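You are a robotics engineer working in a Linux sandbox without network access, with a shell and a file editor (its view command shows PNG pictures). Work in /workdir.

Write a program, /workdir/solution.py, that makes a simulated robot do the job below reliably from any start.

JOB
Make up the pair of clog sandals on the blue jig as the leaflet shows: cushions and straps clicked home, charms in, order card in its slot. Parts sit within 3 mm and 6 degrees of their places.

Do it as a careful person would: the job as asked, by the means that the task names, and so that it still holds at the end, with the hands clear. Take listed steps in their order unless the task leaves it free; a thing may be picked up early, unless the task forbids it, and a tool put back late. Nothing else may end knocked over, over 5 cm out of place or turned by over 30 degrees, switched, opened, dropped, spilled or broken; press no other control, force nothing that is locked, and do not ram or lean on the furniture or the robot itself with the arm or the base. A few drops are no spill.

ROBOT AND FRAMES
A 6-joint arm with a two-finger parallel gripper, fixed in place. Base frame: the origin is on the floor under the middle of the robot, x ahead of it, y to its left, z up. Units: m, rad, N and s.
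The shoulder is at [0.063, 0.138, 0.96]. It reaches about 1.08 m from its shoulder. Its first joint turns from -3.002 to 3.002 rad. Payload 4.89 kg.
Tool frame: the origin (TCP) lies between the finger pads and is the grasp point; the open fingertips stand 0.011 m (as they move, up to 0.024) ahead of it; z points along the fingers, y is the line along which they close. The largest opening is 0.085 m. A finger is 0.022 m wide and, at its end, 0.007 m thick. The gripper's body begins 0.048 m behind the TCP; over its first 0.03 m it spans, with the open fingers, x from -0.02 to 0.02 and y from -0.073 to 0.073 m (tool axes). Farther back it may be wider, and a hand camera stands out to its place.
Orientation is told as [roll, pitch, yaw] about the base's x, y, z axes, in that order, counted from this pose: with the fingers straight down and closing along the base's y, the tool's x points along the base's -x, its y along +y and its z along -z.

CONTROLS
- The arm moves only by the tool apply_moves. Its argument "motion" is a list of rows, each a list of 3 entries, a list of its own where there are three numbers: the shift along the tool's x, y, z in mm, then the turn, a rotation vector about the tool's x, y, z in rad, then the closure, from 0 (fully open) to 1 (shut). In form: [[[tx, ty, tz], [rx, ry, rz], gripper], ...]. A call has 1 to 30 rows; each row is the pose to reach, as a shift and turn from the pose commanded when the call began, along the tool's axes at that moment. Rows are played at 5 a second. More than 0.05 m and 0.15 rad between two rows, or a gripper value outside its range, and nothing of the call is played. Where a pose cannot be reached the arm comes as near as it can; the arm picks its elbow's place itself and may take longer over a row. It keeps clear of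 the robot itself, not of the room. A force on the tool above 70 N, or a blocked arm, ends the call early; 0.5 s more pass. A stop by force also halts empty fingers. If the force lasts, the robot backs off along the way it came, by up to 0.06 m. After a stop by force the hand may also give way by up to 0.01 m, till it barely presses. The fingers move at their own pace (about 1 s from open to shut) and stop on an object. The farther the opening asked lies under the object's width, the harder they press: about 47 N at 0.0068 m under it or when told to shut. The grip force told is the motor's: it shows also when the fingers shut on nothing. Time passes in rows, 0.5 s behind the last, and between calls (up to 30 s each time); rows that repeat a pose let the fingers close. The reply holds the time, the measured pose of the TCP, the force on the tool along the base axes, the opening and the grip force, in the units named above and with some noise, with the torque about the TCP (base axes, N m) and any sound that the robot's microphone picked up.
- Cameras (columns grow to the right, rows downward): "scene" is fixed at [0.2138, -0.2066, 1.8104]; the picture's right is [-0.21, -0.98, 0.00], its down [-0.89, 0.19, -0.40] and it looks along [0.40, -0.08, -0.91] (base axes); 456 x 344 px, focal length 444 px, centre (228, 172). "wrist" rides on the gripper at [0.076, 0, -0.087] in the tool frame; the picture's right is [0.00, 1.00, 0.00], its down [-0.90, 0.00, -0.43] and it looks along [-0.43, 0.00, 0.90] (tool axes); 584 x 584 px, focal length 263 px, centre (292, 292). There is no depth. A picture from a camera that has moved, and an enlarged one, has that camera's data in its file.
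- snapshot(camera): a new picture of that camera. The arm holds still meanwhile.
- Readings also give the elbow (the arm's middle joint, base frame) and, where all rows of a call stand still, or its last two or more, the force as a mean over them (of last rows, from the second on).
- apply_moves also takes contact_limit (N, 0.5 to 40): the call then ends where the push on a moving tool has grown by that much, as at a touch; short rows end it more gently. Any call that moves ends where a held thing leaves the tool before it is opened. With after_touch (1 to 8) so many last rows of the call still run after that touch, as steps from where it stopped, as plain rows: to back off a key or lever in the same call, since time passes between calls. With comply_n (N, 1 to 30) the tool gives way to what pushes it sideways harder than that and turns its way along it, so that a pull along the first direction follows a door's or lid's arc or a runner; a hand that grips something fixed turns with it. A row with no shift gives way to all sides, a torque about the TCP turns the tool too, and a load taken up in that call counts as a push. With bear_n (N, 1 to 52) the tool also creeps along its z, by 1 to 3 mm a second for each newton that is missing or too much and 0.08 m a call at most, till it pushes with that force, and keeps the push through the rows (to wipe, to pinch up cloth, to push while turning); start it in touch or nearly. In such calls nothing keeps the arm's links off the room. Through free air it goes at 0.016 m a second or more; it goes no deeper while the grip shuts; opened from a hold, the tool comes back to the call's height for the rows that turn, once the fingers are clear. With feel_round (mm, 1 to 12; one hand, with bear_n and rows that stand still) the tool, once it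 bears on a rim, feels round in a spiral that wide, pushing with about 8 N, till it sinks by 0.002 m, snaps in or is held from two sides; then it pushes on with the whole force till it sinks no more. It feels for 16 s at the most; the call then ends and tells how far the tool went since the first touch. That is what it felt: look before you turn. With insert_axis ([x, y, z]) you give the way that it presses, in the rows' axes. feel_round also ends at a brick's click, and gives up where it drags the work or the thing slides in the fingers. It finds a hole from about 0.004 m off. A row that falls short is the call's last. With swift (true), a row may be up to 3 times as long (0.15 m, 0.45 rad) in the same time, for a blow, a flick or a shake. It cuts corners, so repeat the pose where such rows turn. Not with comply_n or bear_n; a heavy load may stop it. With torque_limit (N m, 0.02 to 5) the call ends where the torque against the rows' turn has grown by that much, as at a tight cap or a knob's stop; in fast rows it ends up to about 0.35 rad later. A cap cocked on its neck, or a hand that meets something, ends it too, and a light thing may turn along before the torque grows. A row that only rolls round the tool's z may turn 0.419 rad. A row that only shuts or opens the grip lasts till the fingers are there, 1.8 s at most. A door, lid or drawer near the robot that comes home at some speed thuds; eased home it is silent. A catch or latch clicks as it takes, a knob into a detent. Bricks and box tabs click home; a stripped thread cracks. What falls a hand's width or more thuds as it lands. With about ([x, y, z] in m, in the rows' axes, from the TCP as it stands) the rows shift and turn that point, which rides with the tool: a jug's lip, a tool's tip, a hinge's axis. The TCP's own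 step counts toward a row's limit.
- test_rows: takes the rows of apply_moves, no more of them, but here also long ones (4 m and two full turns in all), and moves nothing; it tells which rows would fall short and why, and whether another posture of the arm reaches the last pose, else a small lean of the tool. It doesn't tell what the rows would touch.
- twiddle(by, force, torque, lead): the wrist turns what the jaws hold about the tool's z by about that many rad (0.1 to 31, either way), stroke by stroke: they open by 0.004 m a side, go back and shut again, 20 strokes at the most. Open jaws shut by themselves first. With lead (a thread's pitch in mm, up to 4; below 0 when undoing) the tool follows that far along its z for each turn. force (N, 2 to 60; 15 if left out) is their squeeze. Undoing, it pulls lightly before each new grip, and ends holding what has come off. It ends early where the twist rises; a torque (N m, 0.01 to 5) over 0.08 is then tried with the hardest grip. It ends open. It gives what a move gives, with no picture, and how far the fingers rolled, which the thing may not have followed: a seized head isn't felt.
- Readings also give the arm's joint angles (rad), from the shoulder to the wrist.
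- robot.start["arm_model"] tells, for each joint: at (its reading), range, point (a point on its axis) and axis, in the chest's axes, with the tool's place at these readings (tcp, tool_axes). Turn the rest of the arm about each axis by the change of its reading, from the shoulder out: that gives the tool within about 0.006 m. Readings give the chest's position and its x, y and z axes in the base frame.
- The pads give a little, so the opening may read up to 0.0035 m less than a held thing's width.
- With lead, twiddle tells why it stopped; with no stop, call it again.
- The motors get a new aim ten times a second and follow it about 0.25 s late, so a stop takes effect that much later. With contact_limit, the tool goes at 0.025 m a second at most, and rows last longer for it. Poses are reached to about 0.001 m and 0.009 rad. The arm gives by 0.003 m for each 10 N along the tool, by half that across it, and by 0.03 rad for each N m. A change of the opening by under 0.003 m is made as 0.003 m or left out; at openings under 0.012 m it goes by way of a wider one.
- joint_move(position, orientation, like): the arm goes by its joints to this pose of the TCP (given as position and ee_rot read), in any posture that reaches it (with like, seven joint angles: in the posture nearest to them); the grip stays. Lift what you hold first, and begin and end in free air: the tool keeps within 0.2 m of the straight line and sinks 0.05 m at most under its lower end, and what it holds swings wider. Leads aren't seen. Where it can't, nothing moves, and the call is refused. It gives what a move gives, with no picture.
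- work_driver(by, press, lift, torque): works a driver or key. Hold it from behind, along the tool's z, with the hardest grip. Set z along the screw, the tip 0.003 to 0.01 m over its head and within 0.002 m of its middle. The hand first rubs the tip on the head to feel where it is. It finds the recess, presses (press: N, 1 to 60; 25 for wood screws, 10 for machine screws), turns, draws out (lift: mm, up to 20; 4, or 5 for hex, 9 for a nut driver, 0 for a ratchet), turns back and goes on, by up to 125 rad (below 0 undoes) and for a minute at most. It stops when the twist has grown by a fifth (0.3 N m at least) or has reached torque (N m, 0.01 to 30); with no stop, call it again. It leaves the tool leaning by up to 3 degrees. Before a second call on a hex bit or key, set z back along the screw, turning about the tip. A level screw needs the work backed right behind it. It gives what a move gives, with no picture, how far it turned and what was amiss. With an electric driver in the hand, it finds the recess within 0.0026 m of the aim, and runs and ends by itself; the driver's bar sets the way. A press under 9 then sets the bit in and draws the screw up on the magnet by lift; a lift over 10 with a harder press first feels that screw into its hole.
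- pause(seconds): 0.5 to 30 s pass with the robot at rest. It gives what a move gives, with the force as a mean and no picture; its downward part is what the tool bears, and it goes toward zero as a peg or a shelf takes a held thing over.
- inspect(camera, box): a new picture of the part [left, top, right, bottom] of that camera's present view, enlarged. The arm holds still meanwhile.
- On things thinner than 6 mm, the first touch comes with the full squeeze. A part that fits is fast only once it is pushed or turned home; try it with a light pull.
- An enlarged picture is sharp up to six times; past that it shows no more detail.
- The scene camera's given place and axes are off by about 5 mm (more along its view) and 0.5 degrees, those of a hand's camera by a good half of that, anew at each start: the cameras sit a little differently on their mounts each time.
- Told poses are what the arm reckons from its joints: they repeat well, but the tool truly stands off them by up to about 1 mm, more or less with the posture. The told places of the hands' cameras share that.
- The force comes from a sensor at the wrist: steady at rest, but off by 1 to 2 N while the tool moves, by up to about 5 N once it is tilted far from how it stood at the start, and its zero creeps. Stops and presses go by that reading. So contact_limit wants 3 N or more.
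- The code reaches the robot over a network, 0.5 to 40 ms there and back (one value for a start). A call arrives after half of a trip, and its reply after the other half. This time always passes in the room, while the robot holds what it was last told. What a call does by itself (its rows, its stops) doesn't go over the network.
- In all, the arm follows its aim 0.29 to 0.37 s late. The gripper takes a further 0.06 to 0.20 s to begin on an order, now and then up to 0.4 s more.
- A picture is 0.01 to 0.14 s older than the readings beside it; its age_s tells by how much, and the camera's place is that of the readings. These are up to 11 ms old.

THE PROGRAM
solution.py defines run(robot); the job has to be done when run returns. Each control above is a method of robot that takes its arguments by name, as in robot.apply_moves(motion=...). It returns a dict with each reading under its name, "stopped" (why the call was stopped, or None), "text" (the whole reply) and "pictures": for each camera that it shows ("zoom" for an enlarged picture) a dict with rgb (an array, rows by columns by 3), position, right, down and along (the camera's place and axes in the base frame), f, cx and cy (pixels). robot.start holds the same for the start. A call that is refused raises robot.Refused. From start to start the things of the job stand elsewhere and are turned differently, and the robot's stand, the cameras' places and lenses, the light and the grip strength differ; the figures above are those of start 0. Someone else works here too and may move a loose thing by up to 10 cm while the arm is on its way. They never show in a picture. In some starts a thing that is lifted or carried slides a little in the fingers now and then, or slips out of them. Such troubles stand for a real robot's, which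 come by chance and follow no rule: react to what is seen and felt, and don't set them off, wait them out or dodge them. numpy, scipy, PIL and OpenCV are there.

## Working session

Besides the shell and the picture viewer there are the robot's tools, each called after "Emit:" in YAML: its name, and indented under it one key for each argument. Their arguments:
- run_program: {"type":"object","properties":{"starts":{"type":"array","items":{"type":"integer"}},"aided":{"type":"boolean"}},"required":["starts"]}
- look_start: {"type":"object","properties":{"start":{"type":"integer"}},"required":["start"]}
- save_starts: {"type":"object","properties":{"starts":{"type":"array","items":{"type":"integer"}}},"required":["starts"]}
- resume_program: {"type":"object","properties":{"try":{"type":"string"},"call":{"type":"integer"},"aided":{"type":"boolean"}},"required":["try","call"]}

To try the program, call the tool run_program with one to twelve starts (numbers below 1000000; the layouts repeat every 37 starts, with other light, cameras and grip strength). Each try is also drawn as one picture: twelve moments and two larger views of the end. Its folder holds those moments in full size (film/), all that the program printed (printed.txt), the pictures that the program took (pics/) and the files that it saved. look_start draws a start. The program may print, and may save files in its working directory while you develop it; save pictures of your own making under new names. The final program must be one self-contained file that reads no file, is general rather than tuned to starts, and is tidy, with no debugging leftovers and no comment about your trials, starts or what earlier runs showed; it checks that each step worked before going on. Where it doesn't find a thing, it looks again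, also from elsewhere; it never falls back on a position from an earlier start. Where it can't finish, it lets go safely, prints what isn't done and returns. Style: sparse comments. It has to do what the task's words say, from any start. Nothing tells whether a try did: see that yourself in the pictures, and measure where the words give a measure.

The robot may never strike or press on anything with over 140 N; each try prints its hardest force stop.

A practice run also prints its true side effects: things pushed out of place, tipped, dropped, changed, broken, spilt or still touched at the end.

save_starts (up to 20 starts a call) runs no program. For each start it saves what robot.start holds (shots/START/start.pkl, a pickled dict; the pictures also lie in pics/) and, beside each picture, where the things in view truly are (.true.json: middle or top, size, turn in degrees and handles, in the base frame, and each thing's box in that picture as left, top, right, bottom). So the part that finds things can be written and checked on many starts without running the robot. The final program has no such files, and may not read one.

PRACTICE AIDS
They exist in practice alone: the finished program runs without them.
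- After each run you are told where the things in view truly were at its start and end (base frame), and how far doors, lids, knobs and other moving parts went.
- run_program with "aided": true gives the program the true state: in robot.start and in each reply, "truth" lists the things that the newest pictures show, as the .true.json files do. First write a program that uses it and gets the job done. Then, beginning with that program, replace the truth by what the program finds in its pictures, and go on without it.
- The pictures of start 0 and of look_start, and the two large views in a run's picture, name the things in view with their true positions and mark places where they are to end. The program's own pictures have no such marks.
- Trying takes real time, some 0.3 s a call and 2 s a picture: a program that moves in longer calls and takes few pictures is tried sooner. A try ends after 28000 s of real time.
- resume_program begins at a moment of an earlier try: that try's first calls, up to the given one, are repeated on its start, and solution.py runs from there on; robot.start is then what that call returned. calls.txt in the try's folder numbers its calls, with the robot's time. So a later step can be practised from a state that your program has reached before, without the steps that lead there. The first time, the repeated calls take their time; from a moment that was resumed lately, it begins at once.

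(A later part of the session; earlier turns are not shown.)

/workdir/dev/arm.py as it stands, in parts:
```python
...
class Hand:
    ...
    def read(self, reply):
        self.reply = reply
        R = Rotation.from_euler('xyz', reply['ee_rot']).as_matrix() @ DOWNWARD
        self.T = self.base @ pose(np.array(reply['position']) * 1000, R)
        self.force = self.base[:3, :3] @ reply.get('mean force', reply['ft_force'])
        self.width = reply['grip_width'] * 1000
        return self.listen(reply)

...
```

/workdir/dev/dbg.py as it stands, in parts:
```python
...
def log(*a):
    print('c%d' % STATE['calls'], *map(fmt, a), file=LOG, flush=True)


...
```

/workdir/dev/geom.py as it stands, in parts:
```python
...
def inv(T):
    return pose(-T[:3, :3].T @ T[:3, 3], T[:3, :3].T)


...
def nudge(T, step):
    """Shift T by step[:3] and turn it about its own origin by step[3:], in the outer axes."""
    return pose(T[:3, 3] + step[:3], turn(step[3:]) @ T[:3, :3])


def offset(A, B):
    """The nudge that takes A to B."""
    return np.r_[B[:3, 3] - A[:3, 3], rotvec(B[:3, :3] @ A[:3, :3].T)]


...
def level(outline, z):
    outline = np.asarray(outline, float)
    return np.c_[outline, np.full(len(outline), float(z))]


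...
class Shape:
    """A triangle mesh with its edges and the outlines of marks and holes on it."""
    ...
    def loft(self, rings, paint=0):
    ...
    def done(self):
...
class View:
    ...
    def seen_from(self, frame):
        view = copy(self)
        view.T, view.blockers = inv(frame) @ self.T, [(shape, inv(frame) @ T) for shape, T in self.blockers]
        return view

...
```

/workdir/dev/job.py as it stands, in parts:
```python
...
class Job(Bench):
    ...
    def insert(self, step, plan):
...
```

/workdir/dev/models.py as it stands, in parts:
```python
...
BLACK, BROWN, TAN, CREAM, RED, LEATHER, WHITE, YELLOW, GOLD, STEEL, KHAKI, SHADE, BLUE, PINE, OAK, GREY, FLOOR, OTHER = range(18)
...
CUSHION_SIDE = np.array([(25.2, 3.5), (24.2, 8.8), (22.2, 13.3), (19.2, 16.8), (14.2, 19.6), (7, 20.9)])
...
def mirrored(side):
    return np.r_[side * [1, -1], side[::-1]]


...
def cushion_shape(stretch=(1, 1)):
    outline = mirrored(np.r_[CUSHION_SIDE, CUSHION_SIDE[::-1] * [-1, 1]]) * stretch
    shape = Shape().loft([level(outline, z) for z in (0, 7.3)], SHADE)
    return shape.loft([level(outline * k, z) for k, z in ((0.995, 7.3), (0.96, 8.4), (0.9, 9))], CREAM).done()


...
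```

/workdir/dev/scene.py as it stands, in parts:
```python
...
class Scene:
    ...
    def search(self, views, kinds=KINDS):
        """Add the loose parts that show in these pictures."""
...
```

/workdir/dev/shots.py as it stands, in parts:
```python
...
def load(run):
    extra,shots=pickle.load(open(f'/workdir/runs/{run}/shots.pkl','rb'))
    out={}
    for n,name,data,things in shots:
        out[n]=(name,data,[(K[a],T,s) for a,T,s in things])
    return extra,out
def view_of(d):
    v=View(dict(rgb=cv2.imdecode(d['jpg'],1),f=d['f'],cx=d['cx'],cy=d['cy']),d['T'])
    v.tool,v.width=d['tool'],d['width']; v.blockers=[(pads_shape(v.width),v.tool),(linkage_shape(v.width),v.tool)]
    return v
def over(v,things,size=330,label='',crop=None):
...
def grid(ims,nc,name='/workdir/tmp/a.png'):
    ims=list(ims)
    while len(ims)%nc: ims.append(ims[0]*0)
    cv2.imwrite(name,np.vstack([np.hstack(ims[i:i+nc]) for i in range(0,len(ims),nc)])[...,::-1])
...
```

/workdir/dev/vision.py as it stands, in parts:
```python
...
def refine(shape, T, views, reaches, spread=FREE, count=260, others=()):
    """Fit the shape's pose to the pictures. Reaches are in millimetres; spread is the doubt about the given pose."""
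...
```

```bash
cd /workdir; show(){ awk -v a=$2 -v b=$3 '{n=substr($1,2)+0} n>=a && n<=b && !/shot/' runs/017_start$1/log.txt | cut -c1-170; }; echo S7; show 7 55 83; echo S5; show 5 385 432; echo S6; show 6 183 260
```

```text
S7
c55 refit heel tip 0.85 0.95 [0.2 0.2] -0.12 -> [-98.3 55.9] -0.10
c55 == right heel tip 1
c59 examined heel tip 0.86 [-125.7 -344.6 0.8]r[0.2 0.0 -105.5] tilt 0.13 moved [0.3 -0.4 0.8]
c59 plan direct cost 0.07 w 30.00 gap 6.00 short 0.00 slants 0.13 0.00 place [-98.5 -57.4 15.0]r[-0.0 -0.0 0.0]
c61 hover 0.92 [-0.1 0.0 -0.1] [0.1 -0.2 -0.1]
c63 gripped 29.90 of 30.00 force 45.40 [-0.4 -0.4 1.4] None [-0.4 -0.5 0.1]
c66 in hand 0.83 0.83 [-0.3 -0.2 0.7] [0.2 0.4 -0.3]
c67 refit jig 0.68 0.11 [0.1 -0.1] -0.00 -> [0.2 -0.9] 0.03
c69    landed 0 [0.1 0.2 0.4] [0.0 -0.1 -0.1]
c70    lowered [0.2 0.0 3.1] short 0 [0.1 0.3 0.4] stopped in row 4: the force on the tool changed by as much a
c71    lowered [0.1 0.1 1.4] short 0 [-0.7 0.3 -0.6] stopped in row 4: the force on the tool changed by as much a
c74 refit heel tip 0.50 0.95 [-0.2 -0.9] 0.01 -> [-98.6 -58.4] 0.04
c81 refit jig 0.83 0.93 [0.0 -0.1] -0.00 -> [0.0 -0.1] -0.00
c81 AUDIT left heel tip [0.3 -1.3 -1.4] yaw -0.03 tilt 0
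c81 AUDIT right heel tip [0.2 0.0 1.6] yaw 0.97 tilt 5
c81 AUDIT left heel [92.0 -370.4 -22.9] yaw -1.03 tilt 0
c81 AUDIT right heel [92.0 -257.4 -22.9] yaw -1.03 tilt 0
c81 AUDIT left sole [7.0 129.8 -14.9] yaw 4.97 tilt 0
c81 AUDIT right sole [-19.4 -144.6 -14.9] yaw -0.03 tilt 0
c81 AUDIT left cushion [62.7 277.3 -55.4] yaw -114.03 tilt 0
c81 AUDIT right cushion [-0.7 -372.6 -55.4] yaw 15.97 tilt 0
c81 AUDIT left toe strap [50.4 283.5 -31.6] yaw 146.97 tilt 90
c81 AUDIT right toe strap [-7.3 -258.8 -26.6] yaw -0.03 tilt 0
c81 AUDIT left instep strap unseen
c81 AUDIT right instep strap unseen
c81 AUDIT left daisy 1 [-224.0 223.5 -58.0] yaw -106.03 tilt 0
c81 AUDIT left daisy 2 [-224.0 250.5 -58.0] yaw -106.03 tilt 0
c81 AUDIT right daisy 1 [115.7 -350.2 -58.0] yaw 50.97 tilt 0
c81 AUDIT right daisy 2 [115.7 -323.2 -58.0] yaw 50.97 tilt 0
c81 AUDIT left stud [158.9 -375.2 -68.8] yaw 129.97 tilt 0
c81 AUDIT right stud [158.9 -255.6 -68.8] yaw 129.97 tilt 0
c81 AUDIT order card [10.5 -200.2 -15.4] yaw -90.03 tilt 3
c81 cpu 28.64
S5
c386 gripped 20.70 of 21.60 force 38.90 [-0.2 -0.4 1.3] None [0.9 -0.1 -0.3]
c390 in hand 0.81 0.86 [-3.5 0.1 3.8] [0.2 -5.2 -0.0]
c392 in hand 0.86 0.86 [0.1 -0.0 -0.0] [0.1 0.2 -0.0]
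c393 refit toe strap 0.73 0.26 [0.2 0.2] 0.18 -> [62.6 52.3] -0.10
c398    landed 3 [0.1 -0.1 -0.0] [0.0 -0.2 0.1]
c399    lowered [0.4 -0.1 4.6] short 2.82 [0.9 -1.2 1.0] stopped in row 5: the force on the tool changed by as much a
c402 refit daisy 0.24 0.76 [0.0 0.1] -0.15 -> [62.6 38.9] 134.76
c408 refit toe strap 0.86 0.40 [-0.0 0.2] -0.05 -> [62.6 52.5] -0.15
c408 sits? 0.32 2.68 2.54 [0.1 -2.2 1.5]
c408 TROUBLE the daisy does not sit in its place
c414 missing []
c417 refit daisy 0.89 0.77 [-0.1 0.1] -0.31 -> [62.6 66.1] -90.47
c417 == left daisy 2 3
c423 examined daisy 0.81 [63.6 39.4 66.9]r[-35.0 49.2 -166.0] tilt 39.95 moved [0.1 -0.1 -0.2]
c423 plan direct cost 0.88 w 21.60 gap 6.00 short 0.00 slants 32.62 7.50 place [62.6 39.0 58.4]r[0.0 -0.0 179.8]
c426 hover 0.88 [-0.1 0.3 0.1] [-0.0 -0.0 -0.1]
c428 gripped 20.70 of 21.60 force 38.60 [0.2 0.7 0.6] None [-0.5 -0.1 -0.3]
c431 in hand 0.79 0.84 [-1.0 -0.1 0.8] [0.3 -3.3 -0.5]
c432 refit toe strap 0.94 0.27 [0.1 -0.0] -0.08 -> [62.7 52.5] -0.23
S6
c183    press [-0.1 -0.1 0.7] [-2.4 1.6 23.3] 0
c184    press [-0.7 0.3 -0.5] [-3.3 -1.6 28.5] 1
c185 == right cushion 1
c189 examined cushion 0.73 [-58.9 -387.0 0.0]r[0.0 0.0 155.2] tilt 0.04 moved [-0.7 0.2 0.0]
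c189 plan direct cost 1.03 w 50.40 gap 6.00 short 0.00 slants 0.04 0.00 place [-97.9 -56.1 55.0]r[-0.0 0.0 -0.2]
c191 hover 0.90 [0.7 -0.2 0.0] [-0.1 -0.0 0.4]
c193 gripped 47.40 of 50.40 force 8.60 [-1.2 0.1 1.0] None [-0.4 -0.2 0.7]
c196 in hand 0.65 0.70 [0.7 -0.0 -1.8] [0.3 4.7 -0.3]
c198 in hand 0.71 0.71 [-0.1 0.0 0.1] [0.0 -0.1 -0.1]
c199 refit right sole 0.72 0.12 [-0.2 0.4] -0.07 -> [-98.1 -55.6] -0.24
c203    landed 2 [0.3 0.2 0.2] [-0.0 -0.1 -0.1]
c204    lowered [0.1 0.3 4.0] short 1.37 [-1.1 0.4 0.5] stopped in row 4: the force on the tool changed by as much a
c205    lowered [0.2 0.3 3.5] short 1.37 [-2.8 0.8 8.4] 
c208 in hand 0.71 0.71 [-0.1 -0.0 -0.4] [0.0 -0.3 -0.2]
c209 refit right sole 0.76 0.12 [0.1 -0.2] -0.06 -> [-98.0 -55.8] -0.30
c214    landed 3 [-0.1 0.4 -0.2] [-0.0 0.1 0.0]
c215    lowered [0.0 0.2 4.3] short 1.80 [-0.7 0.4 1.5] stopped in row 4: the force on the tool changed by as much a
c216    lowered [0.1 0.1 3.9] short 1.80 [-2.7 0.7 9.0] 
c219 in hand 0.71 0.71 [0.1 -0.0 -0.4] [-0.0 0.1 -0.2]
c220 refit right sole 0.75 0.12 [0.0 0.2] -0.06 -> [-98.0 -55.7] -0.36
c226    landed 4 [0.3 0.6 0.3] [0.0 0.2 0.1]
c227    lowered [0.1 0.8 4.3] short 2.17 [-1.3 0.0 0.9] stopped in row 4: the force on the tool changed by as much a
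c228    lowered [0.0 0.6 3.9] short 2.17 [-2.8 0.2 7.9] 
c231 in hand 0.70 0.70 [0.1 0.0 -0.2] [0.1 1.4 -0.0]
c232 refit right sole 0.78 0.12 [-0.0 -0.1] -0.07 -> [-98.0 -55.7] -0.43
c234    landed 0 [-0.2 0.1 0.5] [-0.1 0.1 -0.3]
c235    lowered [0.2 0.2 4.5] short 2.60 [-0.8 0.1 1.3] stopped in row 3: the force on the tool changed by as much a
c236    lowered [0.2 0.2 4.2] short 2.60 [-2.4 0.7 8.7] 
c237 TROUBLE the cushion does not go in
c241 in hand 0.67 0.67 [0.2 0.0 -0.3] [-0.0 0.4 -0.1]
c242 set down [-0.2 -0.1 2.7]
c249 missing []
c249 == right cushion 3
c253 examined cushion 0.70 [-57.9 -387.0 0.2]r[-0.0 0.0 154.4] tilt 0.01 moved [-0.2 0.1 0.3]
c253 plan direct cost 0.99 w 50.40 gap 6.00 short 0.00 slants 0.01 0.00 place [-98.0 -55.7 55.0]r[-0.0 0.0 -0.4]
c255 hover 0.90 [-0.2 0.3 -0.0] [-0.1 0.0 0.1]
c257 gripped 47.70 of 50.40 force 7.20 [-1.1 -0.5 1.3] None [0.2 -0.5 0.1]
c260 in hand 0.64 0.69 [0.9 -0.0 -2.0] [0.2 4.8 -0.2]
```

```bash
cd /workdir; cat dev/shots.py | head -50; awk '{n=substr($1,2)+0} n>=188 && n<=290' runs/017_start6/log.txt | grep -E "shot|lowered|press|touch" | cut -c1-120 | head -50; grep -h -E "gripped.* of (41.80|50.40)" -A3 runs/017_start*/log.txt | grep -E "gripped|in hand [0-9]" | cut -c1-110 | paste - - | cut -c1-200
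```

```text
import sys, pickle; sys.path.insert(0,'/workdir/dev')
from job import *
K={k.name:k for k in KINDS}
def load(run):
    extra,shots=pickle.load(open(f'/workdir/runs/{run}/shots.pkl','rb'))
    out={}
    for n,name,data,things in shots:
        out[n]=(name,data,[(K[a],T,s) for a,T,s in things])
    return extra,out
def view_of(d):
    v=View(dict(rgb=cv2.imdecode(d['jpg'],1),f=d['f'],cx=d['cx'],cy=d['cy']),d['T'])
    v.tool,v.width=d['tool'],d['width']; v.blockers=[(pads_shape(v.width),v.tool),(linkage_shape(v.width),v.tool)]
    return v
def over(v,things,size=330,label='',crop=None):
    im=(255*(v.rgb/255.)**.8).astype(np.uint8)
    M=np.float32([[size/len(im),0,0],[0,size/len(im),0]])
    if crop is not None:
        c,r=crop; p=v.project(c); z=size/(2*r*v.scale(c)); M=np.float32([[z,0,size/2-z*p[0]],[0,z,size/2-z*p[1]]])
    im=cv2.warpAffine(im,M,(size,size),flags=cv2.INTER_CUBIC)
    for k,T,*_ in things:
        sh=getattr(k,'shape',k)
        kk,part,kind=edge_points(sh,T,v,200)
        if len(kk):
            for q in edge_frame(sh,T,v,kk,part)[1]: cv2.circle(im,tuple(np.int32((M@np.r_[q,1])*16)),9,(0,255,0),-1,cv2.LINE_AA,4)
    cv2.putText(im,label,(2,12),0,.42,(0,0,255))
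    return im
def grid(ims,nc,name='/workdir/tmp/a.png'):
    ims=list(ims)
    while len(ims)%nc: ims.append(ims[0]*0)
    cv2.imwrite(name,np.vstack([np.hstack(ims[i:i+nc]) for i in range(0,len(ims),nc)])[...,::-1])
def scene_of(extra):
    sc=Scene(); sc.board,sc.richness=extra['board'],extra['richness']; sc.fix(LEAFLET,extra['leaflet']); return sc
if __name__=='__main__':
    # shots.py run:n,n run:n ... [-s size] [-c cols]
    a=sys.argv[1:]; size=int(a[a.index('-s')+1]) if '-s' in a else 330; nc=int(a[a.index('-c')+1]) if '-c' in a else 4
    ims=[]
    for spec in a:
        if ':' not in spec: continue
        run,ns=spec.split(':'); e,S=load(run)
        for n in map(int,ns.split(',')):
            name,data,things=S[n]
            for d in data: ims.append(over(view_of(d),things,size,'%s %d %s %s'%(run[4:],n,name,' '.join('%.2f'%t[2] for t in things[:1]))))
    grid(ims,min(nc,len(ims)))
c189    shot 37 examine cushion 0.73
c191    shot 38 hover cushion 0.90
c196    shot 39 in hand cushion 0.70
c198    shot 40 in hand cushion 0.71
c199    shot 41 refit right sole 0.72
c204    lowered [0.1 0.3 4.0] short 1.37 [-1.1 0.4 0.5] stopped in row 4: the force on the tool changed by as much a
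c205    lowered [0.2 0.3 3.5] short 1.37 [-2.8 0.8 8.4] 
c208    shot 42 in hand cushion 0.71
c209    shot 43 refit right sole 0.76
c215    lowered [0.0 0.2 4.3] short 1.80 [-0.7 0.4 1.5] stopped in row 4: the force on the tool changed by as much a
c216    lowered [0.1 0.1 3.9] short 1.80 [-2.7 0.7 9.0] 
c219    shot 44 in hand cushion 0.71
c220    shot 45 refit right sole 0.75
c227    lowered [0.1 0.8 4.3] short 2.17 [-1.3 0.0 0.9] stopped in row 4: the force on the tool changed by as much a
c228    lowered [0.0 0.6 3.9] short 2.17 [-2.8 0.2 7.9] 
c231    shot 46 in hand cushion 0.70
c232    shot 47 refit right sole 0.78
c235    lowered [0.2 0.2 4.5] short 2.60 [-0.8 0.1 1.3] stopped in row 3: the force on the tool changed by as much a
c236    lowered [0.2 0.2 4.2] short 2.60 [-2.4 0.7 8.7] 
c241    shot 48 in hand cushion 0.67
c249    shot 49 round toe strap 0.87 toe strap 0.80
c253    shot 50 examine cushion 0.70
c255    shot 51 hover cushion 0.90
c260    shot 52 in hand cushion 0.69
c262    shot 53 in hand cushion 0.69
c263    shot 54 refit right sole 0.79
c268    lowered [0.0 -0.4 4.7] short 1.92 [-0.6 0.3 1.1] stopped in row 4: the force on the tool changed by as much a
c269    lowered [0.1 -0.1 3.5] short 1.92 [-2.3 0.5 7.0] 
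c272    shot 55 in hand cushion 0.69
c273    shot 56 refit right sole 0.80
c278    lowered [-0.2 -0.3 4.2] short 2.42 [-0.6 0.2 1.7] stopped in row 4: the force on the tool changed by as much a
c279    lowered [-0.1 -0.3 3.7] short 2.42 [-2.1 0.6 8.6] 
c282    shot 57 refit cushion 0.75
c285    touch 1.44
c286    press [0.1 -0.3 1.1] [-1.3 0.4 8.0] 0
c287    press [0.2 -0.2 0.9] [-1.8 0.3 16.1] 0
c288    press [-0.2 -0.3 -0.2] [-4.8 1.1 23.4] 1
c162 gripped 48.00 of 50.40 force 9.50 [0.7 0.8 0.6] None [0.5 -0.3 0.2]	c178 gripped 39.60 of 41.80 force 13.90 [0.6 0.4 1.2] None [0.1 0.2 0.3]
c181 in hand 0.76 0.76 [-0.7 -0.0 0.5] [0.2 0.7 0.3]	c206 gripped 39.60 of 41.80 force 14.10 [1.3 0.7 0.9] None [-0.2 -0.3 0.8]
c209 in hand 0.76 0.76 [-0.6 0.0 0.4] [-0.0 1.0 -0.3]	c156 gripped 47.60 of 50.40 force 9.00 [0.1 -0.2 1.1] None [0.0 0.5 0.0]
c159 in hand 0.59 0.70 [0.7 -0.1 -0.9] [-0.1 6.2 -0.0]	c161 in hand 0.69 0.69 [0.1 -0.0 -0.1] [-0.1 0.2 -0.1]
c185 gripped 48.00 of 50.40 force 8.80 [-0.8 -0.3 1.5] None [0.4 0.2 0.0]	c189 in hand 0.72 0.72 [0.3 -0.0 0.0] [-0.1 -0.2 -0.3]
c185 gripped 39.60 of 41.80 force 9.10 [-0.1 0.5 0.4] None [0.1 0.4 0.8]	c188 in hand 0.77 0.77 [-0.6 0.0 0.1] [0.2 0.8 0.3]
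c214 gripped 47.60 of 50.40 force 8.50 [0.0 0.4 1.0] None [0.7 -0.3 0.3]	c217 in hand 0.68 0.68 [-0.2 -0.0 -0.3] [0.1 2.4 -0.0]
c160 gripped 39.30 of 41.80 force 12.40 [0.2 -0.2 0.9] None [0.2 0.6 1.0]	c163 in hand 0.76 0.76 [-0.3 -0.1 0.1] [0.2 0.7 0.1]
c188 gripped 37.20 of 41.80 force 0.00 [-0.1 0.2 -0.4] None [0.4 -0.1 -0.1]	c205 gripped 39.30 of 41.80 force 12.40 [0.6 0.0 1.1] None [0.4 -0.1 0.9]
c208 in hand 0.77 0.77 [-0.4 -0.0 0.0] [0.0 1.1 -0.3]	c160 gripped 47.50 of 50.40 force 9.60 [0.6 -0.5 0.8] None [-0.3 0.4 0.4]
c163 in hand 0.54 0.73 [1.1 0.0 -0.5] [-0.5 8.8 0.5]	c165 in hand 0.71 0.71 [0.2 0.1 -0.3] [-0.1 0.3 0.2]
c197 gripped 39.60 of 41.80 force 12.30 [-0.3 -0.2 1.7] None [0.4 0.1 0.6]	c200 in hand 0.73 0.73 [-0.3 0.0 0.4] [-0.0 2.7 -0.4]
c167 gripped 39.90 of 41.80 force 8.00 [-0.2 0.6 1.4] None [0.2 -0.1 -0.2]	c170 in hand 0.76 0.76 [-0.6 -0.0 1.1] [0.1 1.8 0.4]
c196 gripped 39.90 of 41.80 force 9.40 [-0.2 0.0 0.8] None [0.0 -0.2 -0.3]	c199 in hand 0.65 0.72 [-0.2 -0.2 2.6] [0.6 -6.7 0.2]
c201 in hand 0.72 0.72 [0.3 -0.1 -0.3] [0.5 0.5 -0.0]	c186 gripped 39.70 of 41.80 force 12.70 [0.2 -0.6 0.5] None [0.6 -0.3 -0.0]
c189 in hand 0.75 0.75 [-0.2 -0.0 0.3] [0.0 0.9 -0.2]	c215 gripped 47.60 of 50.40 force 9.30 [-0.4 -0.0 0.3] None [-0.3 -0.5 0.6]
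c218 in hand 0.61 0.75 [0.5 -0.0 -1.0] [0.2 5.9 -0.1]	c220 in hand 0.75 0.75 [0.2 -0.0 -0.2] [0.1 0.5 -0.1]
c164 gripped 47.60 of 50.40 force 9.70 [0.5 -0.3 1.0] None [-0.4 0.1 0.5]	c168 in hand 0.72 0.72 [-0.0 0.0 -0.5] [0.2 2.3 -0.4]
c190 gripped 39.40 of 41.80 force 12.20 [0.5 -0.8 0.5] None [0.3 -0.6 -0.1]	c193 in hand 0.86 0.86 [-0.2 0.1 0.7] [-0.2 -0.4 -0.2]
c161 gripped 47.70 of 50.40 force 7.80 [-0.9 0.2 1.2] None [-0.1 -0.3 0.3]	c165 in hand 0.76 0.76 [-0.1 -0.0 -0.2] [0.4 1.5 -0.3]
c193 gripped 47.40 of 50.40 force 8.60 [-1.2 0.1 1.0] None [-0.4 -0.2 0.7]	c196 in hand 0.65 0.70 [0.7 -0.0 -1.8] [0.3 4.7 -0.3]
c198 in hand 0.71 0.71 [-0.1 0.0 0.1] [0.0 -0.1 -0.1]	c257 gripped 47.70 of 50.40 force 7.20 [-1.1 -0.5 1.3] None [0.2 -0.5 0.1]
c260 in hand 0.64 0.69 [0.9 -0.0 -2.0] [0.2 4.8 -0.2]	c262 in hand 0.69 0.69 [-0.1 0.0 0.2] [0.0 -0.1 -0.0]
c200 gripped 48.50 of 50.40 force 12.20 [0.2 0.2 1.0] None [0.1 0.3 -0.5]	c203 in hand 0.46 0.75 [0.5 -0.0 4.0] [-0.2 4.4 0.1]
c205 in hand 0.77 0.77 [0.1 -0.0 -0.1] [-0.1 0.2 -0.0]	c230 gripped 48.70 of 50.40 force 10.80 [0.4 0.5 1.1] None [0.5 0.2 -0.2]
c234 in hand 0.64 0.81 [0.4 0.0 1.2] [-0.2 8.5 0.1]	c236 in hand 0.79 0.79 [-0.2 0.0 0.2] [-0.0 -0.3 0.1]
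c168 gripped 39.60 of 41.80 force 7.20 [-0.2 -0.2 0.7] None [0.8 0.2 0.0]	c171 in hand 0.76 0.76 [-0.0 -0.0 -0.4] [0.1 1.5 0.1]
c197 gripped 39.60 of 41.80 force 7.20 [0.3 -0.3 0.4] None [-0.2 -0.6 0.1]	c200 in hand 0.69 0.79 [0.0 -0.1 -0.2] [0.2 3.5 0.0]
```

```bash
cd /workdir; OMP_NUM_THREADS=1 python3 dev/shots.py 017_start6:38,39,41,47,57 017_start0:$(grep -m1 -E "shot .* in hand cushion" runs/017_start0/log.txt | awk '{print $3}') -s 420 -c 3
```

```text
Traceback (most recent call last):
  File "/workdir/dev/shots.py", line 39, in <module>
    run,ns=spec.split(':'); e,S=load(run)
                                ~~~~^^^^^
  File "/workdir/dev/shots.py", line 8, in load
    out[n]=(name,data,[(K[a],T,s) for a,T,s in things])
                        ~^^^
KeyError: 'jig'
```

View /workdir/tmp/a.png

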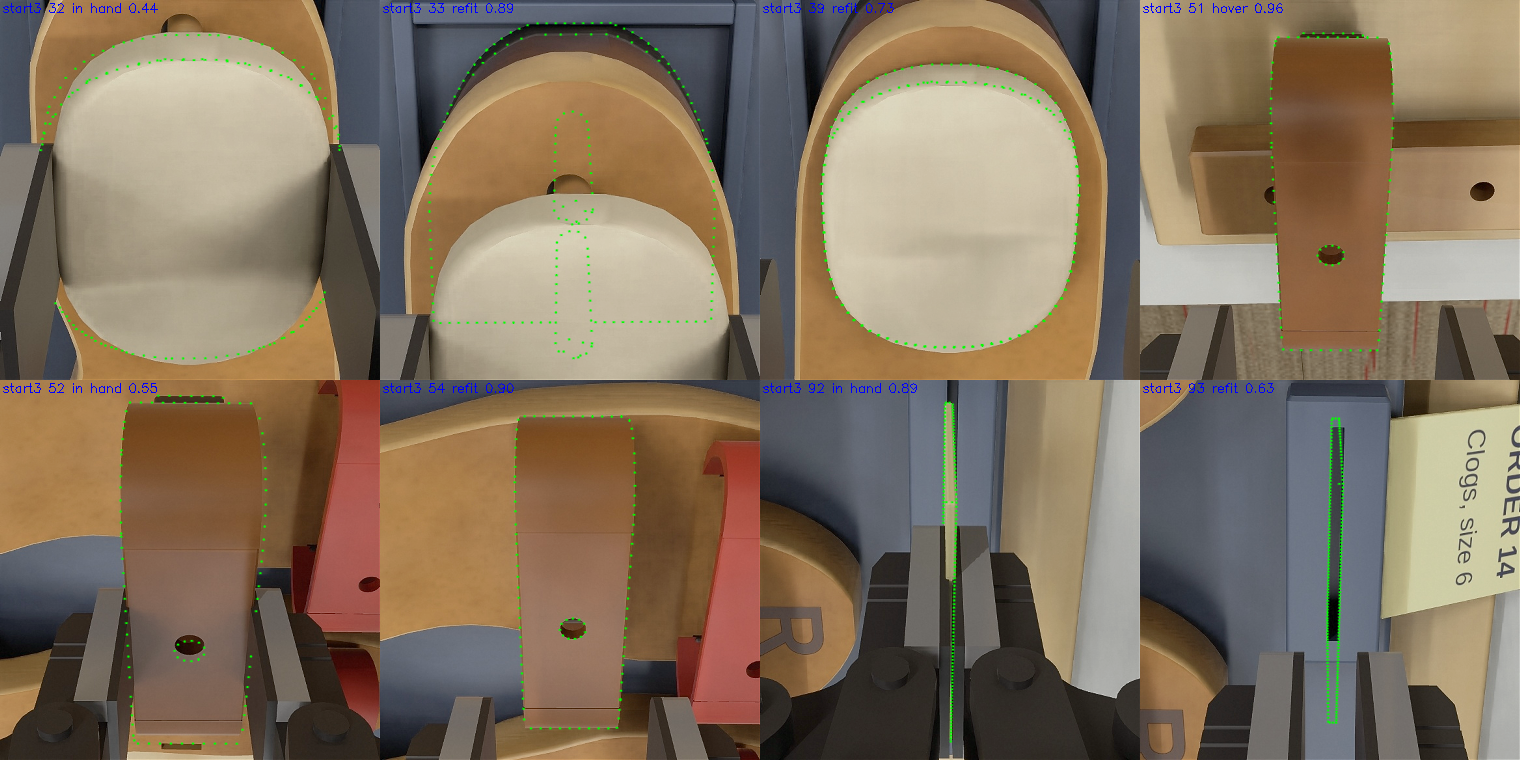

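```bash
cd /workdir; sed -i 's/K={k.name:k for k in KINDS}/K={k.name:k for k in KINDS+[JIG_KIND]}/' dev/shots.py; OMP_NUM_THREADS=1 python3 dev/shots.py 017_start6:38,39,41,47,57 017_start0:$(grep -m1 -E "shot .* in hand cushion" runs/017_start0/log.txt | awk '{print $3}') -s 420 -c 3
```

```text
(no output)
```

View /workdir/tmp/a.png

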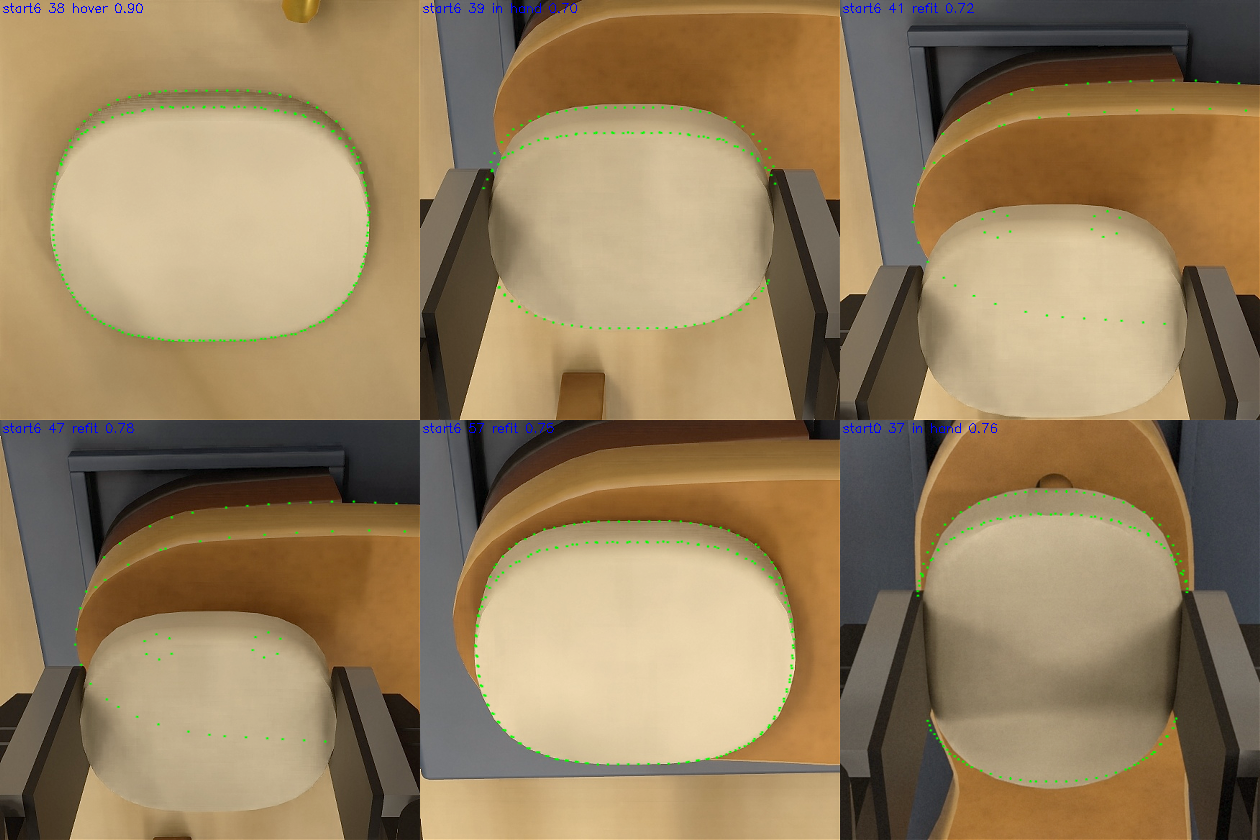

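```bash
cd /workdir; cat > tmp/cush.py <<'EOF'
import sys,re,glob; sys.path.insert(0,'/workdir/dev')
from shots import *
rows=[]
for d in sorted(glob.glob('/workdir/runs/017_start*')):
    run=d.split('/')[-1]; e,S=load(run); L=open(d+'/log.txt').read().split('\n')
    for i,l in enumerate(L):
        if re.search(r'gripped .* of (41.80|50.40)',l) and 'in hand' in L[i+1]:
            v=[float(x) for x in re.findall(r'-?\d+\.\d+',L[i+1])]; n=int(L[i+2].split()[2])
            name,data,things=S[n]; view=view_of(data[0]); T=inv(view.tool)@things[0][1]
            off=np.r_[v[2:5],np.radians(v[5:8])]; P=nudge(T,-off)
            rows.append((run,n,view,P,off))
def shape_of(s,sz):
    sh=cushion_shape(s)
    outline = mirrored(np.r_[CUSHION_SIDE, CUSHION_SIDE[::-1] * [-1, 1]]) * s
    shape = Shape().loft([level(outline, z*sz-4.5*(sz-1)) for z in (0, 7.3)], SHADE)
    return shape.loft([level(outline * k, z*sz-4.5*(sz-1)) for k, z in ((0.995, 7.3), (0.96, 8.4), (0.9, 9))], CREAM).done()
ims=[]
for run,n,view,P,off in rows:
    local=view.seen_from(view.tool); along=abs(P[1,0])>0.7; best=[]
    for a in (0.88,0.91,0.94,0.97):
        for b in (1.0,1.025,1.05):
            for sz in (1,1.12):
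                s=np.array([a,b] if along else [b,a]); sh=shape_of(s,sz)
                f=refine(sh,P,[local],(2.5,1.5,1,0.6),np.array([1,.3,.05,.01,.03,.02]),300)
                best.append((round(f.score,2),a,b,sz,offset(P,f.T).round(2)[[0,2,4]]*[1,1,57],sh,f.T))
    b=max(best,key=lambda b:b[0]); print(run,n,'long' if along else 'short',round(view.width/(50.4 if along else 41.8),3),*b[:5],off[[0,2]])
    if len(ims)<8: ims.append(over(view,[(b[5],view.tool@b[6])],380,run))
grid(ims,4)
EOF
OMP_NUM_THREADS=1 python3 tmp/cush.py
```

```text
017_start0 37 short 0.947 0.76 0.94 1.0 1.12 [-0.2   0.    0.57] [-0.7  0.5]
017_start0 42 short 0.947 0.75 0.94 1.0 1.12 [-0.18  0.    1.14] [-0.6  0.4]
017_start1 34 long 0.944 0.68 0.94 1.0 1 [ 0.14 -0.    1.14] [ 0.7 -0.9]
017_start1 40 long 0.952 0.7 0.94 1.0 1.12 [ 0.42 -0.    0.  ] [0.3 0. ]
017_start10 38 short 0.947 0.79 0.94 1.025 1.12 [-0.65 -0.    1.71] [-0.6  0.1]
017_start10 43 long 0.944 0.66 0.94 1.0 1.12 [-0.3  -0.    1.71] [-0.2 -0.3]
017_start11 34 short 0.94 0.78 0.94 1.025 1.12 [-0.35  0.    1.71] [-0.3  0.1]
017_start11 42 short 0.94 0.77 0.94 1.0 1.12 [-0.15  0.    0.57] [-0.4  0. ]
017_start2 34 long 0.942 0.59 0.94 1.0 1 [0.14 0.   2.28] [ 1.1 -0.5]
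017_start2 42 short 0.947 0.7 0.91 1.05 1 [ 1.47 -0.   -1.71] [-0.3  0.4]
017_start3 36 short 0.955 0.75 0.94 1.0 1 [0.2  0.   1.14] [-0.6  1.1]
017_start3 41 short 0.955 0.68 0.94 1.0 1.12 [0.11 0.   1.14] [-0.2  2.6]
017_start4 38 short 0.95 0.76 0.94 1.0 1.12 [0.18 0.   0.57] [-0.2  0.3]
017_start4 43 long 0.944 0.71 0.97 1.0 1 [-0.08  0.01  1.71] [ 0.5 -1. ]
017_start5 34 long 0.944 0.7 0.97 1.0 1 [-0.25  0.    0.57] [-0.  -0.5]
017_start5 39 short 0.943 0.84 0.94 1.0 1.12 [ 0.33  0.01 -0.57] [-0.2  0.7]
017_start6 34 long 0.946 0.74 0.94 1.0 1 [-0.17 -0.   -0.57] [-0.1 -0.2]
017_start6 39 long 0.94 0.63 0.94 1.0 1.12 [-0.52 -0.    1.14] [ 0.7 -1.8]
017_start6 52 long 0.946 0.65 0.97 1.0 1 [-0.43  0.    0.57] [ 0.9 -2. ]
017_start8 42 long 0.938 0.52 0.91 1.0 1 [ 1.83  0.   -1.71] [0.5 4. ]
017_start8 48 long 0.938 0.75 0.91 1.0 1 [0.83 0.   2.28] [0.4 1.2]
017_start9 34 short 0.947 0.76 0.94 1.025 1.12 [-0.33 -0.    2.28] [-0.  -0.4]
017_start9 39 short 0.947 0.77 0.94 1.0 1.12 [ 0.01 -0.    1.14] [ 0.  -0.2]
```

View /workdir/tmp/a.png

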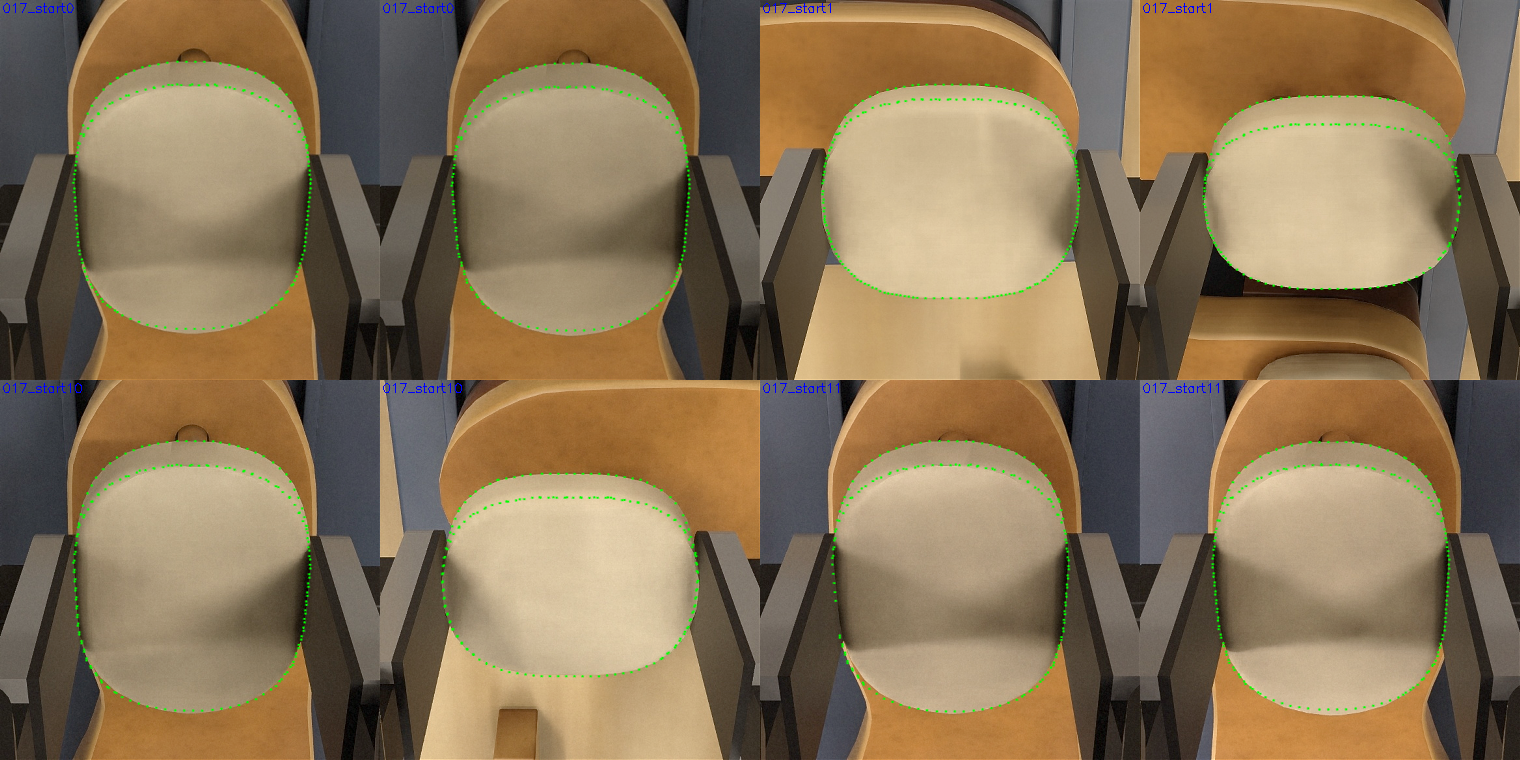

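```bash
cd /workdir; grep -E "shot" runs/017_start7/log.txt | tail -12; grep -E "refit jig|lowered|landed|in hand [0-9]" runs/017_start7/log.txt | head -8 | cut -c1-130; OMP_NUM_THREADS=1 python3 dev/shots.py 017_start7:4,5,6,9,10,11 -s 500 -c 3; for d in runs/017*; do echo $d $(grep -E "refit jig|refit heel tip" $d/log.txt | grep -v shot | head -4 | sed 's/.*refit//; s/ [01]\.[0-9][0-9] \[.*->//'); done
```

```text
c35    shot 1 survey left sole 0.90 right sole 0.93
c39    shot 2 examine heel tip 0.85
c41    shot 3 hover heel tip 0.89
c46    shot 4 in hand heel tip 0.82
c47    shot 5 refit jig 0.75
c55    shot 6 refit heel tip 0.85
c59    shot 7 examine heel tip 0.86
c61    shot 8 hover heel tip 0.92
c66    shot 9 in hand heel tip 0.83
c67    shot 10 refit jig 0.68
c74    shot 11 refit heel tip 0.50
c81    shot 12 refit jig 0.83
c46 in hand 0.82 0.82 [-0.6 -0.2 0.7] [0.1 0.3 -0.2]
c47 refit jig 0.75 0.13 [0.1 -0.8] 0.03 -> [0.1 -0.8] 0.03
c47    shot 5 refit jig 0.75
c51    landed 2 [-0.1 -0.2 0.2] [-0.1 0.2 -0.0]
c52    lowered [0.2 -0.2 -0.6] short 0 [0.0 0.1 0.5] stopped in row 6: the force on the tool changed by as much a
c66 in hand 0.83 0.83 [-0.3 -0.2 0.7] [0.2 0.4 -0.3]
c67 refit jig 0.68 0.11 [0.1 -0.1] -0.00 -> [0.2 -0.9] 0.03
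c67    shot 10 refit jig 0.68
runs/017_start0 jig 0.80 [0.6 -0.5] 0.00 heel tip 0.79 [-97.9 56.5] 0.14 jig 0.83 [0.3 0.1] -0.02 heel tip 0.82 [-98.1 -55.7] -0.07
runs/017_start1 jig 0.80 [0.3 -0.8] 0.01 heel tip 0.85 [-98.0 56.0] 0.14 jig 0.54 [0.1 -0.3] -0.02 heel tip 0.83 [-98.3 -56.1] 0.31
runs/017_start10 jig 0.82 [0.0 -0.7] 0.01 heel tip 0.81 [-98.7 56.7] 0.13 jig 0.81 [0.2 0.2] -0.01 heel tip 0.84 [-98.4 -55.8] 0.13
runs/017_start11 jig 0.81 [0.0 -0.8] 0.03 heel tip 0.85 [-98.4 55.7] 0.11 jig 0.70 [0.1 -0.1] 0.01 heel tip 0.82 [-98.1 -56.8] 0.42
runs/017_start2 jig 0.82 [0.4 -0.6] 0.01 heel tip 0.82 [-98.0 56.2] 0.08 jig 0.64 [0.2 -0.0] -0.02 heel tip 0.85 [-98.0 -55.5] 0.10
runs/017_start3 jig 0.87 [0.2 -0.8] 0.00 heel tip 0.85 [-98.1 56.5] 0.07 jig 0.46 [0.4 0.0] -0.03 jig 0.78 [0.5 0.9] -0.05
runs/017_start4 jig 0.75 [0.5 -0.4] -0.00 heel tip 0.81 [-97.9 57.0] -0.25 jig 0.71 [0.1 -0.7] -0.00 jig 0.72 [0.3 0.2] -0.02
runs/017_start5 jig 0.78 [0.4 -0.8] 0.03 heel tip 0.85 [-98.2 56.2] -0.24 jig 0.79 [0.4 0.1] 0.00 heel tip 0.75 [-97.9 -55.3] 0.01
runs/017_start6 jig 0.82 [0.2 -0.4] 0.01 heel tip 0.83 [-99.0 56.8] -0.22 jig 0.90 [-0.2 0.1] -0.01 heel tip 0.87 [-98.2 -55.8] 0.04
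runs/017_start7 jig 0.75 [0.1 -0.8] 0.03 heel tip 0.85 [-98.3 55.9] -0.10 jig 0.68 [0.2 -0.9] 0.03 heel tip 0.50 [-98.6 -58.4] 0.04
runs/017_start8 jig 0.73 [0.0 -0.7] 0.01 heel tip 0.81 [-98.8 56.3] 0.26 jig 0.81 [0.1 0.1] -0.02 heel tip 0.80 [-99.0 -55.9] 0.23
runs/017_start9 jig 0.79 [0.2 -0.6] 0.02 heel tip 0.85 [-98.5 56.5] -0.06 jig 0.74 [0.2 0.1] -0.01 heel tip 0.85 [-98.5 -55.9] 0.01
```

View /workdir/tmp/a.png

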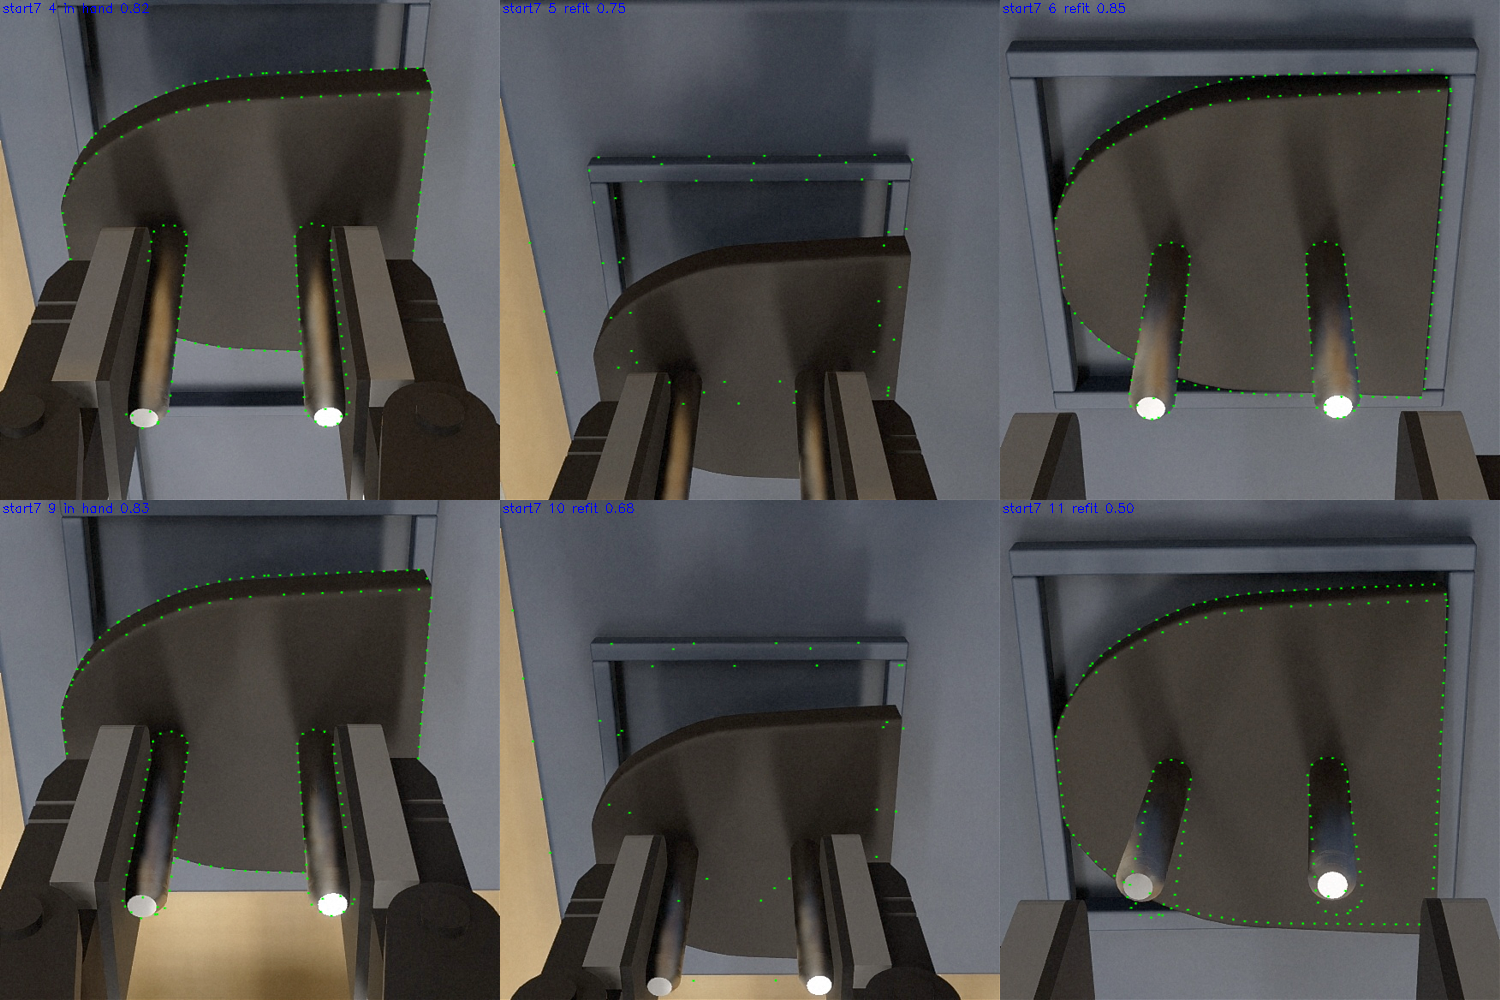

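```bash
cd /workdir; cat > dev/slides.py <<'EOF'
import sys,re,glob,numpy as np
for d in sorted(glob.glob('/workdir/runs/%s_start*'%sys.argv[1])):
    L=open(d+'/log.txt').read().split('\n')
    for i,l in enumerate(L):
        if re.match(r'c\d+ in hand \d',l):
            v=[float(x) for x in re.findall(r'-?\d+\.\d+',l)]
            if np.hypot(v[2],v[4])>float(sys.argv[2]) or abs(v[6])>5 or v[1]<0.68:
                nxt=[m for m in L[i:i+14] if 'lowered' in m or 'set down' in m][:2]
                sl=[m for m in L[:i] if ' plan ' in m][-1].split('slants')[1].split()[:2]
                print(d[14:].replace('_start',':'),' '.join(L[i+1].split()[2:-1]).replace('in hand ',''),*v[:2],'dx',v[2],'dz',v[4],'tilt',v[6],'sl',int(float(sl[1])),'|',*[re.sub(r'c\d+ +(lowered)?','',m.split(' short')[0])+(m.split('short')[1][:4] if 'short' in m else '') for m in nxt])
EOF
python3 dev/slides.py 017 1.6
```

```text
017:0 20 heel 0.88 0.88 dx -1.6 dz 0.3 tilt -1.1 sl 0 |  [0.4 0.2 -0.7] 0 [
017:0 59 instep strap 0.67 0.85 dx 3.1 dz 0.4 tilt 2.9 sl 67 | set down [-0.1 -0.2 -0.5]
017:1 34 cushion 0.59 0.7 dx 0.7 dz -0.9 tilt 6.2 sl 7 |  [0.2 0.0 4.1] 0.8  [-0.2 0.1 0.5] 0.8
017:1 93 daisy 0.81 0.87 dx -3.0 dz 2.4 tilt -5.2 sl 0 |  [0.1 0.9 5.6] 0 [  [0.1 0.7 5.6] 0 [
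017:10 14 heel 0.29 0.9 dx -6.6 dz 2.0 tilt -4.2 sl 0 |  [0.1 0.0 -0.6] 0 [
017:2 34 cushion 0.54 0.73 dx 1.1 dz -0.5 tilt 8.8 sl 0 |  [0.7 0.2 4.2] 1.0  [0.4 0.0 3.0] 1.0
017:3 41 cushion 0.65 0.72 dx -0.2 dz 2.6 tilt -6.7 sl 0 |  [-0.2 0.1 0.5] 0 [
017:3 93 daisy 0.83 0.9 dx -1.9 dz 1.7 tilt -4.3 sl 0 |  [-0.1 -0.3 6.4] 0 [  [-0.1 -0.1 6.1] 0 [
017:4 43 cushion 0.61 0.75 dx 0.5 dz -1.0 tilt 5.9 sl 7 |  [0.3 0.2 3.8] 0.2  [0.3 0.0 0.7] 0.2
017:4 112 daisy 0.79 0.85 dx -2.8 dz 2.1 tilt -5.0 sl 0 |  [-0.0 0.0 5.7] 0 [  [-0.0 0.0 5.7] 0 [
017:4 125 daisy 0.74 0.84 dx -1.2 dz 2.6 tilt 4.2 sl 67 |  [-0.3 0.4 1.2] 0.4
017:5 75 daisy 0.81 0.86 dx -3.5 dz 3.8 tilt -5.2 sl 7 |  [0.4 -0.1 4.6] 2.8
017:6 39 cushion 0.65 0.7 dx 0.7 dz -1.8 tilt 4.7 sl 0 |  [0.1 0.3 4.0] 1.3  [0.2 0.3 3.5] 1.3
017:6 48 cushion 0.67 0.67 dx 0.2 dz -0.3 tilt 0.4 sl 0 | set down [-0.2 -0.1 2.7]
017:6 52 cushion 0.64 0.69 dx 0.9 dz -2.0 tilt 4.8 sl 0 |  [0.0 -0.4 4.7] 1.9  [0.1 -0.1 3.5] 1.9
017:8 32 left sole 0.38 0.78 dx -0.8 dz -5.1 tilt 3.3 sl 0 |  [0.1 0.6 0.0] 0 [
017:8 36 right sole 0.71 0.77 dx 0.1 dz -1.8 tilt 0.7 sl 0 |  [-0.8 0.0 13.7] 0 [  [-0.8 0.0 13.6] 0 [
017:8 37 right sole 0.23 0.47 dx -1.6 dz -6.0 tilt 6.0 sl 0 |  [0.4 -0.4 0.3] 0 [
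017:8 38 right sole 0.51 0.75 dx 0.7 dz -3.4 tilt 1.5 sl 0 |  [0.4 -0.4 0.3] 0 [
017:8 42 cushion 0.46 0.75 dx 0.5 dz 4.0 tilt 4.4 sl 0 |  [0.3 0.0 3.8] 0 [  [0.2 -0.2 -0.1] 0 [
017:8 48 cushion 0.64 0.81 dx 0.4 dz 1.2 tilt 8.5 sl 30 |  [0.4 -0.1 3.1] 0 [  [0.6 -0.3 -0.4] 0 [
017:8 59 toe strap 0.65 0.65 dx 1.0 dz 0.6 tilt 2.4 sl 60 |  [0.2 0.5 0.7] 0 [
017:8 81 daisy 0.78 0.85 dx -3.0 dz 2.3 tilt -5.9 sl 0 |  [0.2 0.0 5.7] 0 [  [0.2 0.0 5.7] 0 [
017:8 96 daisy 0.78 0.85 dx -3.2 dz 2.4 tilt -5.3 sl 0 |  [0.7 0.0 5.5] 0 [  [0.5 0.2 5.5] 0 [
017:9 71 daisy 0.81 0.85 dx -1.7 dz 2.0 tilt -1.8 sl 0 |  [0.2 0.0 6.3] 0 [  [0.2 0.2 6.1] 0 [
```

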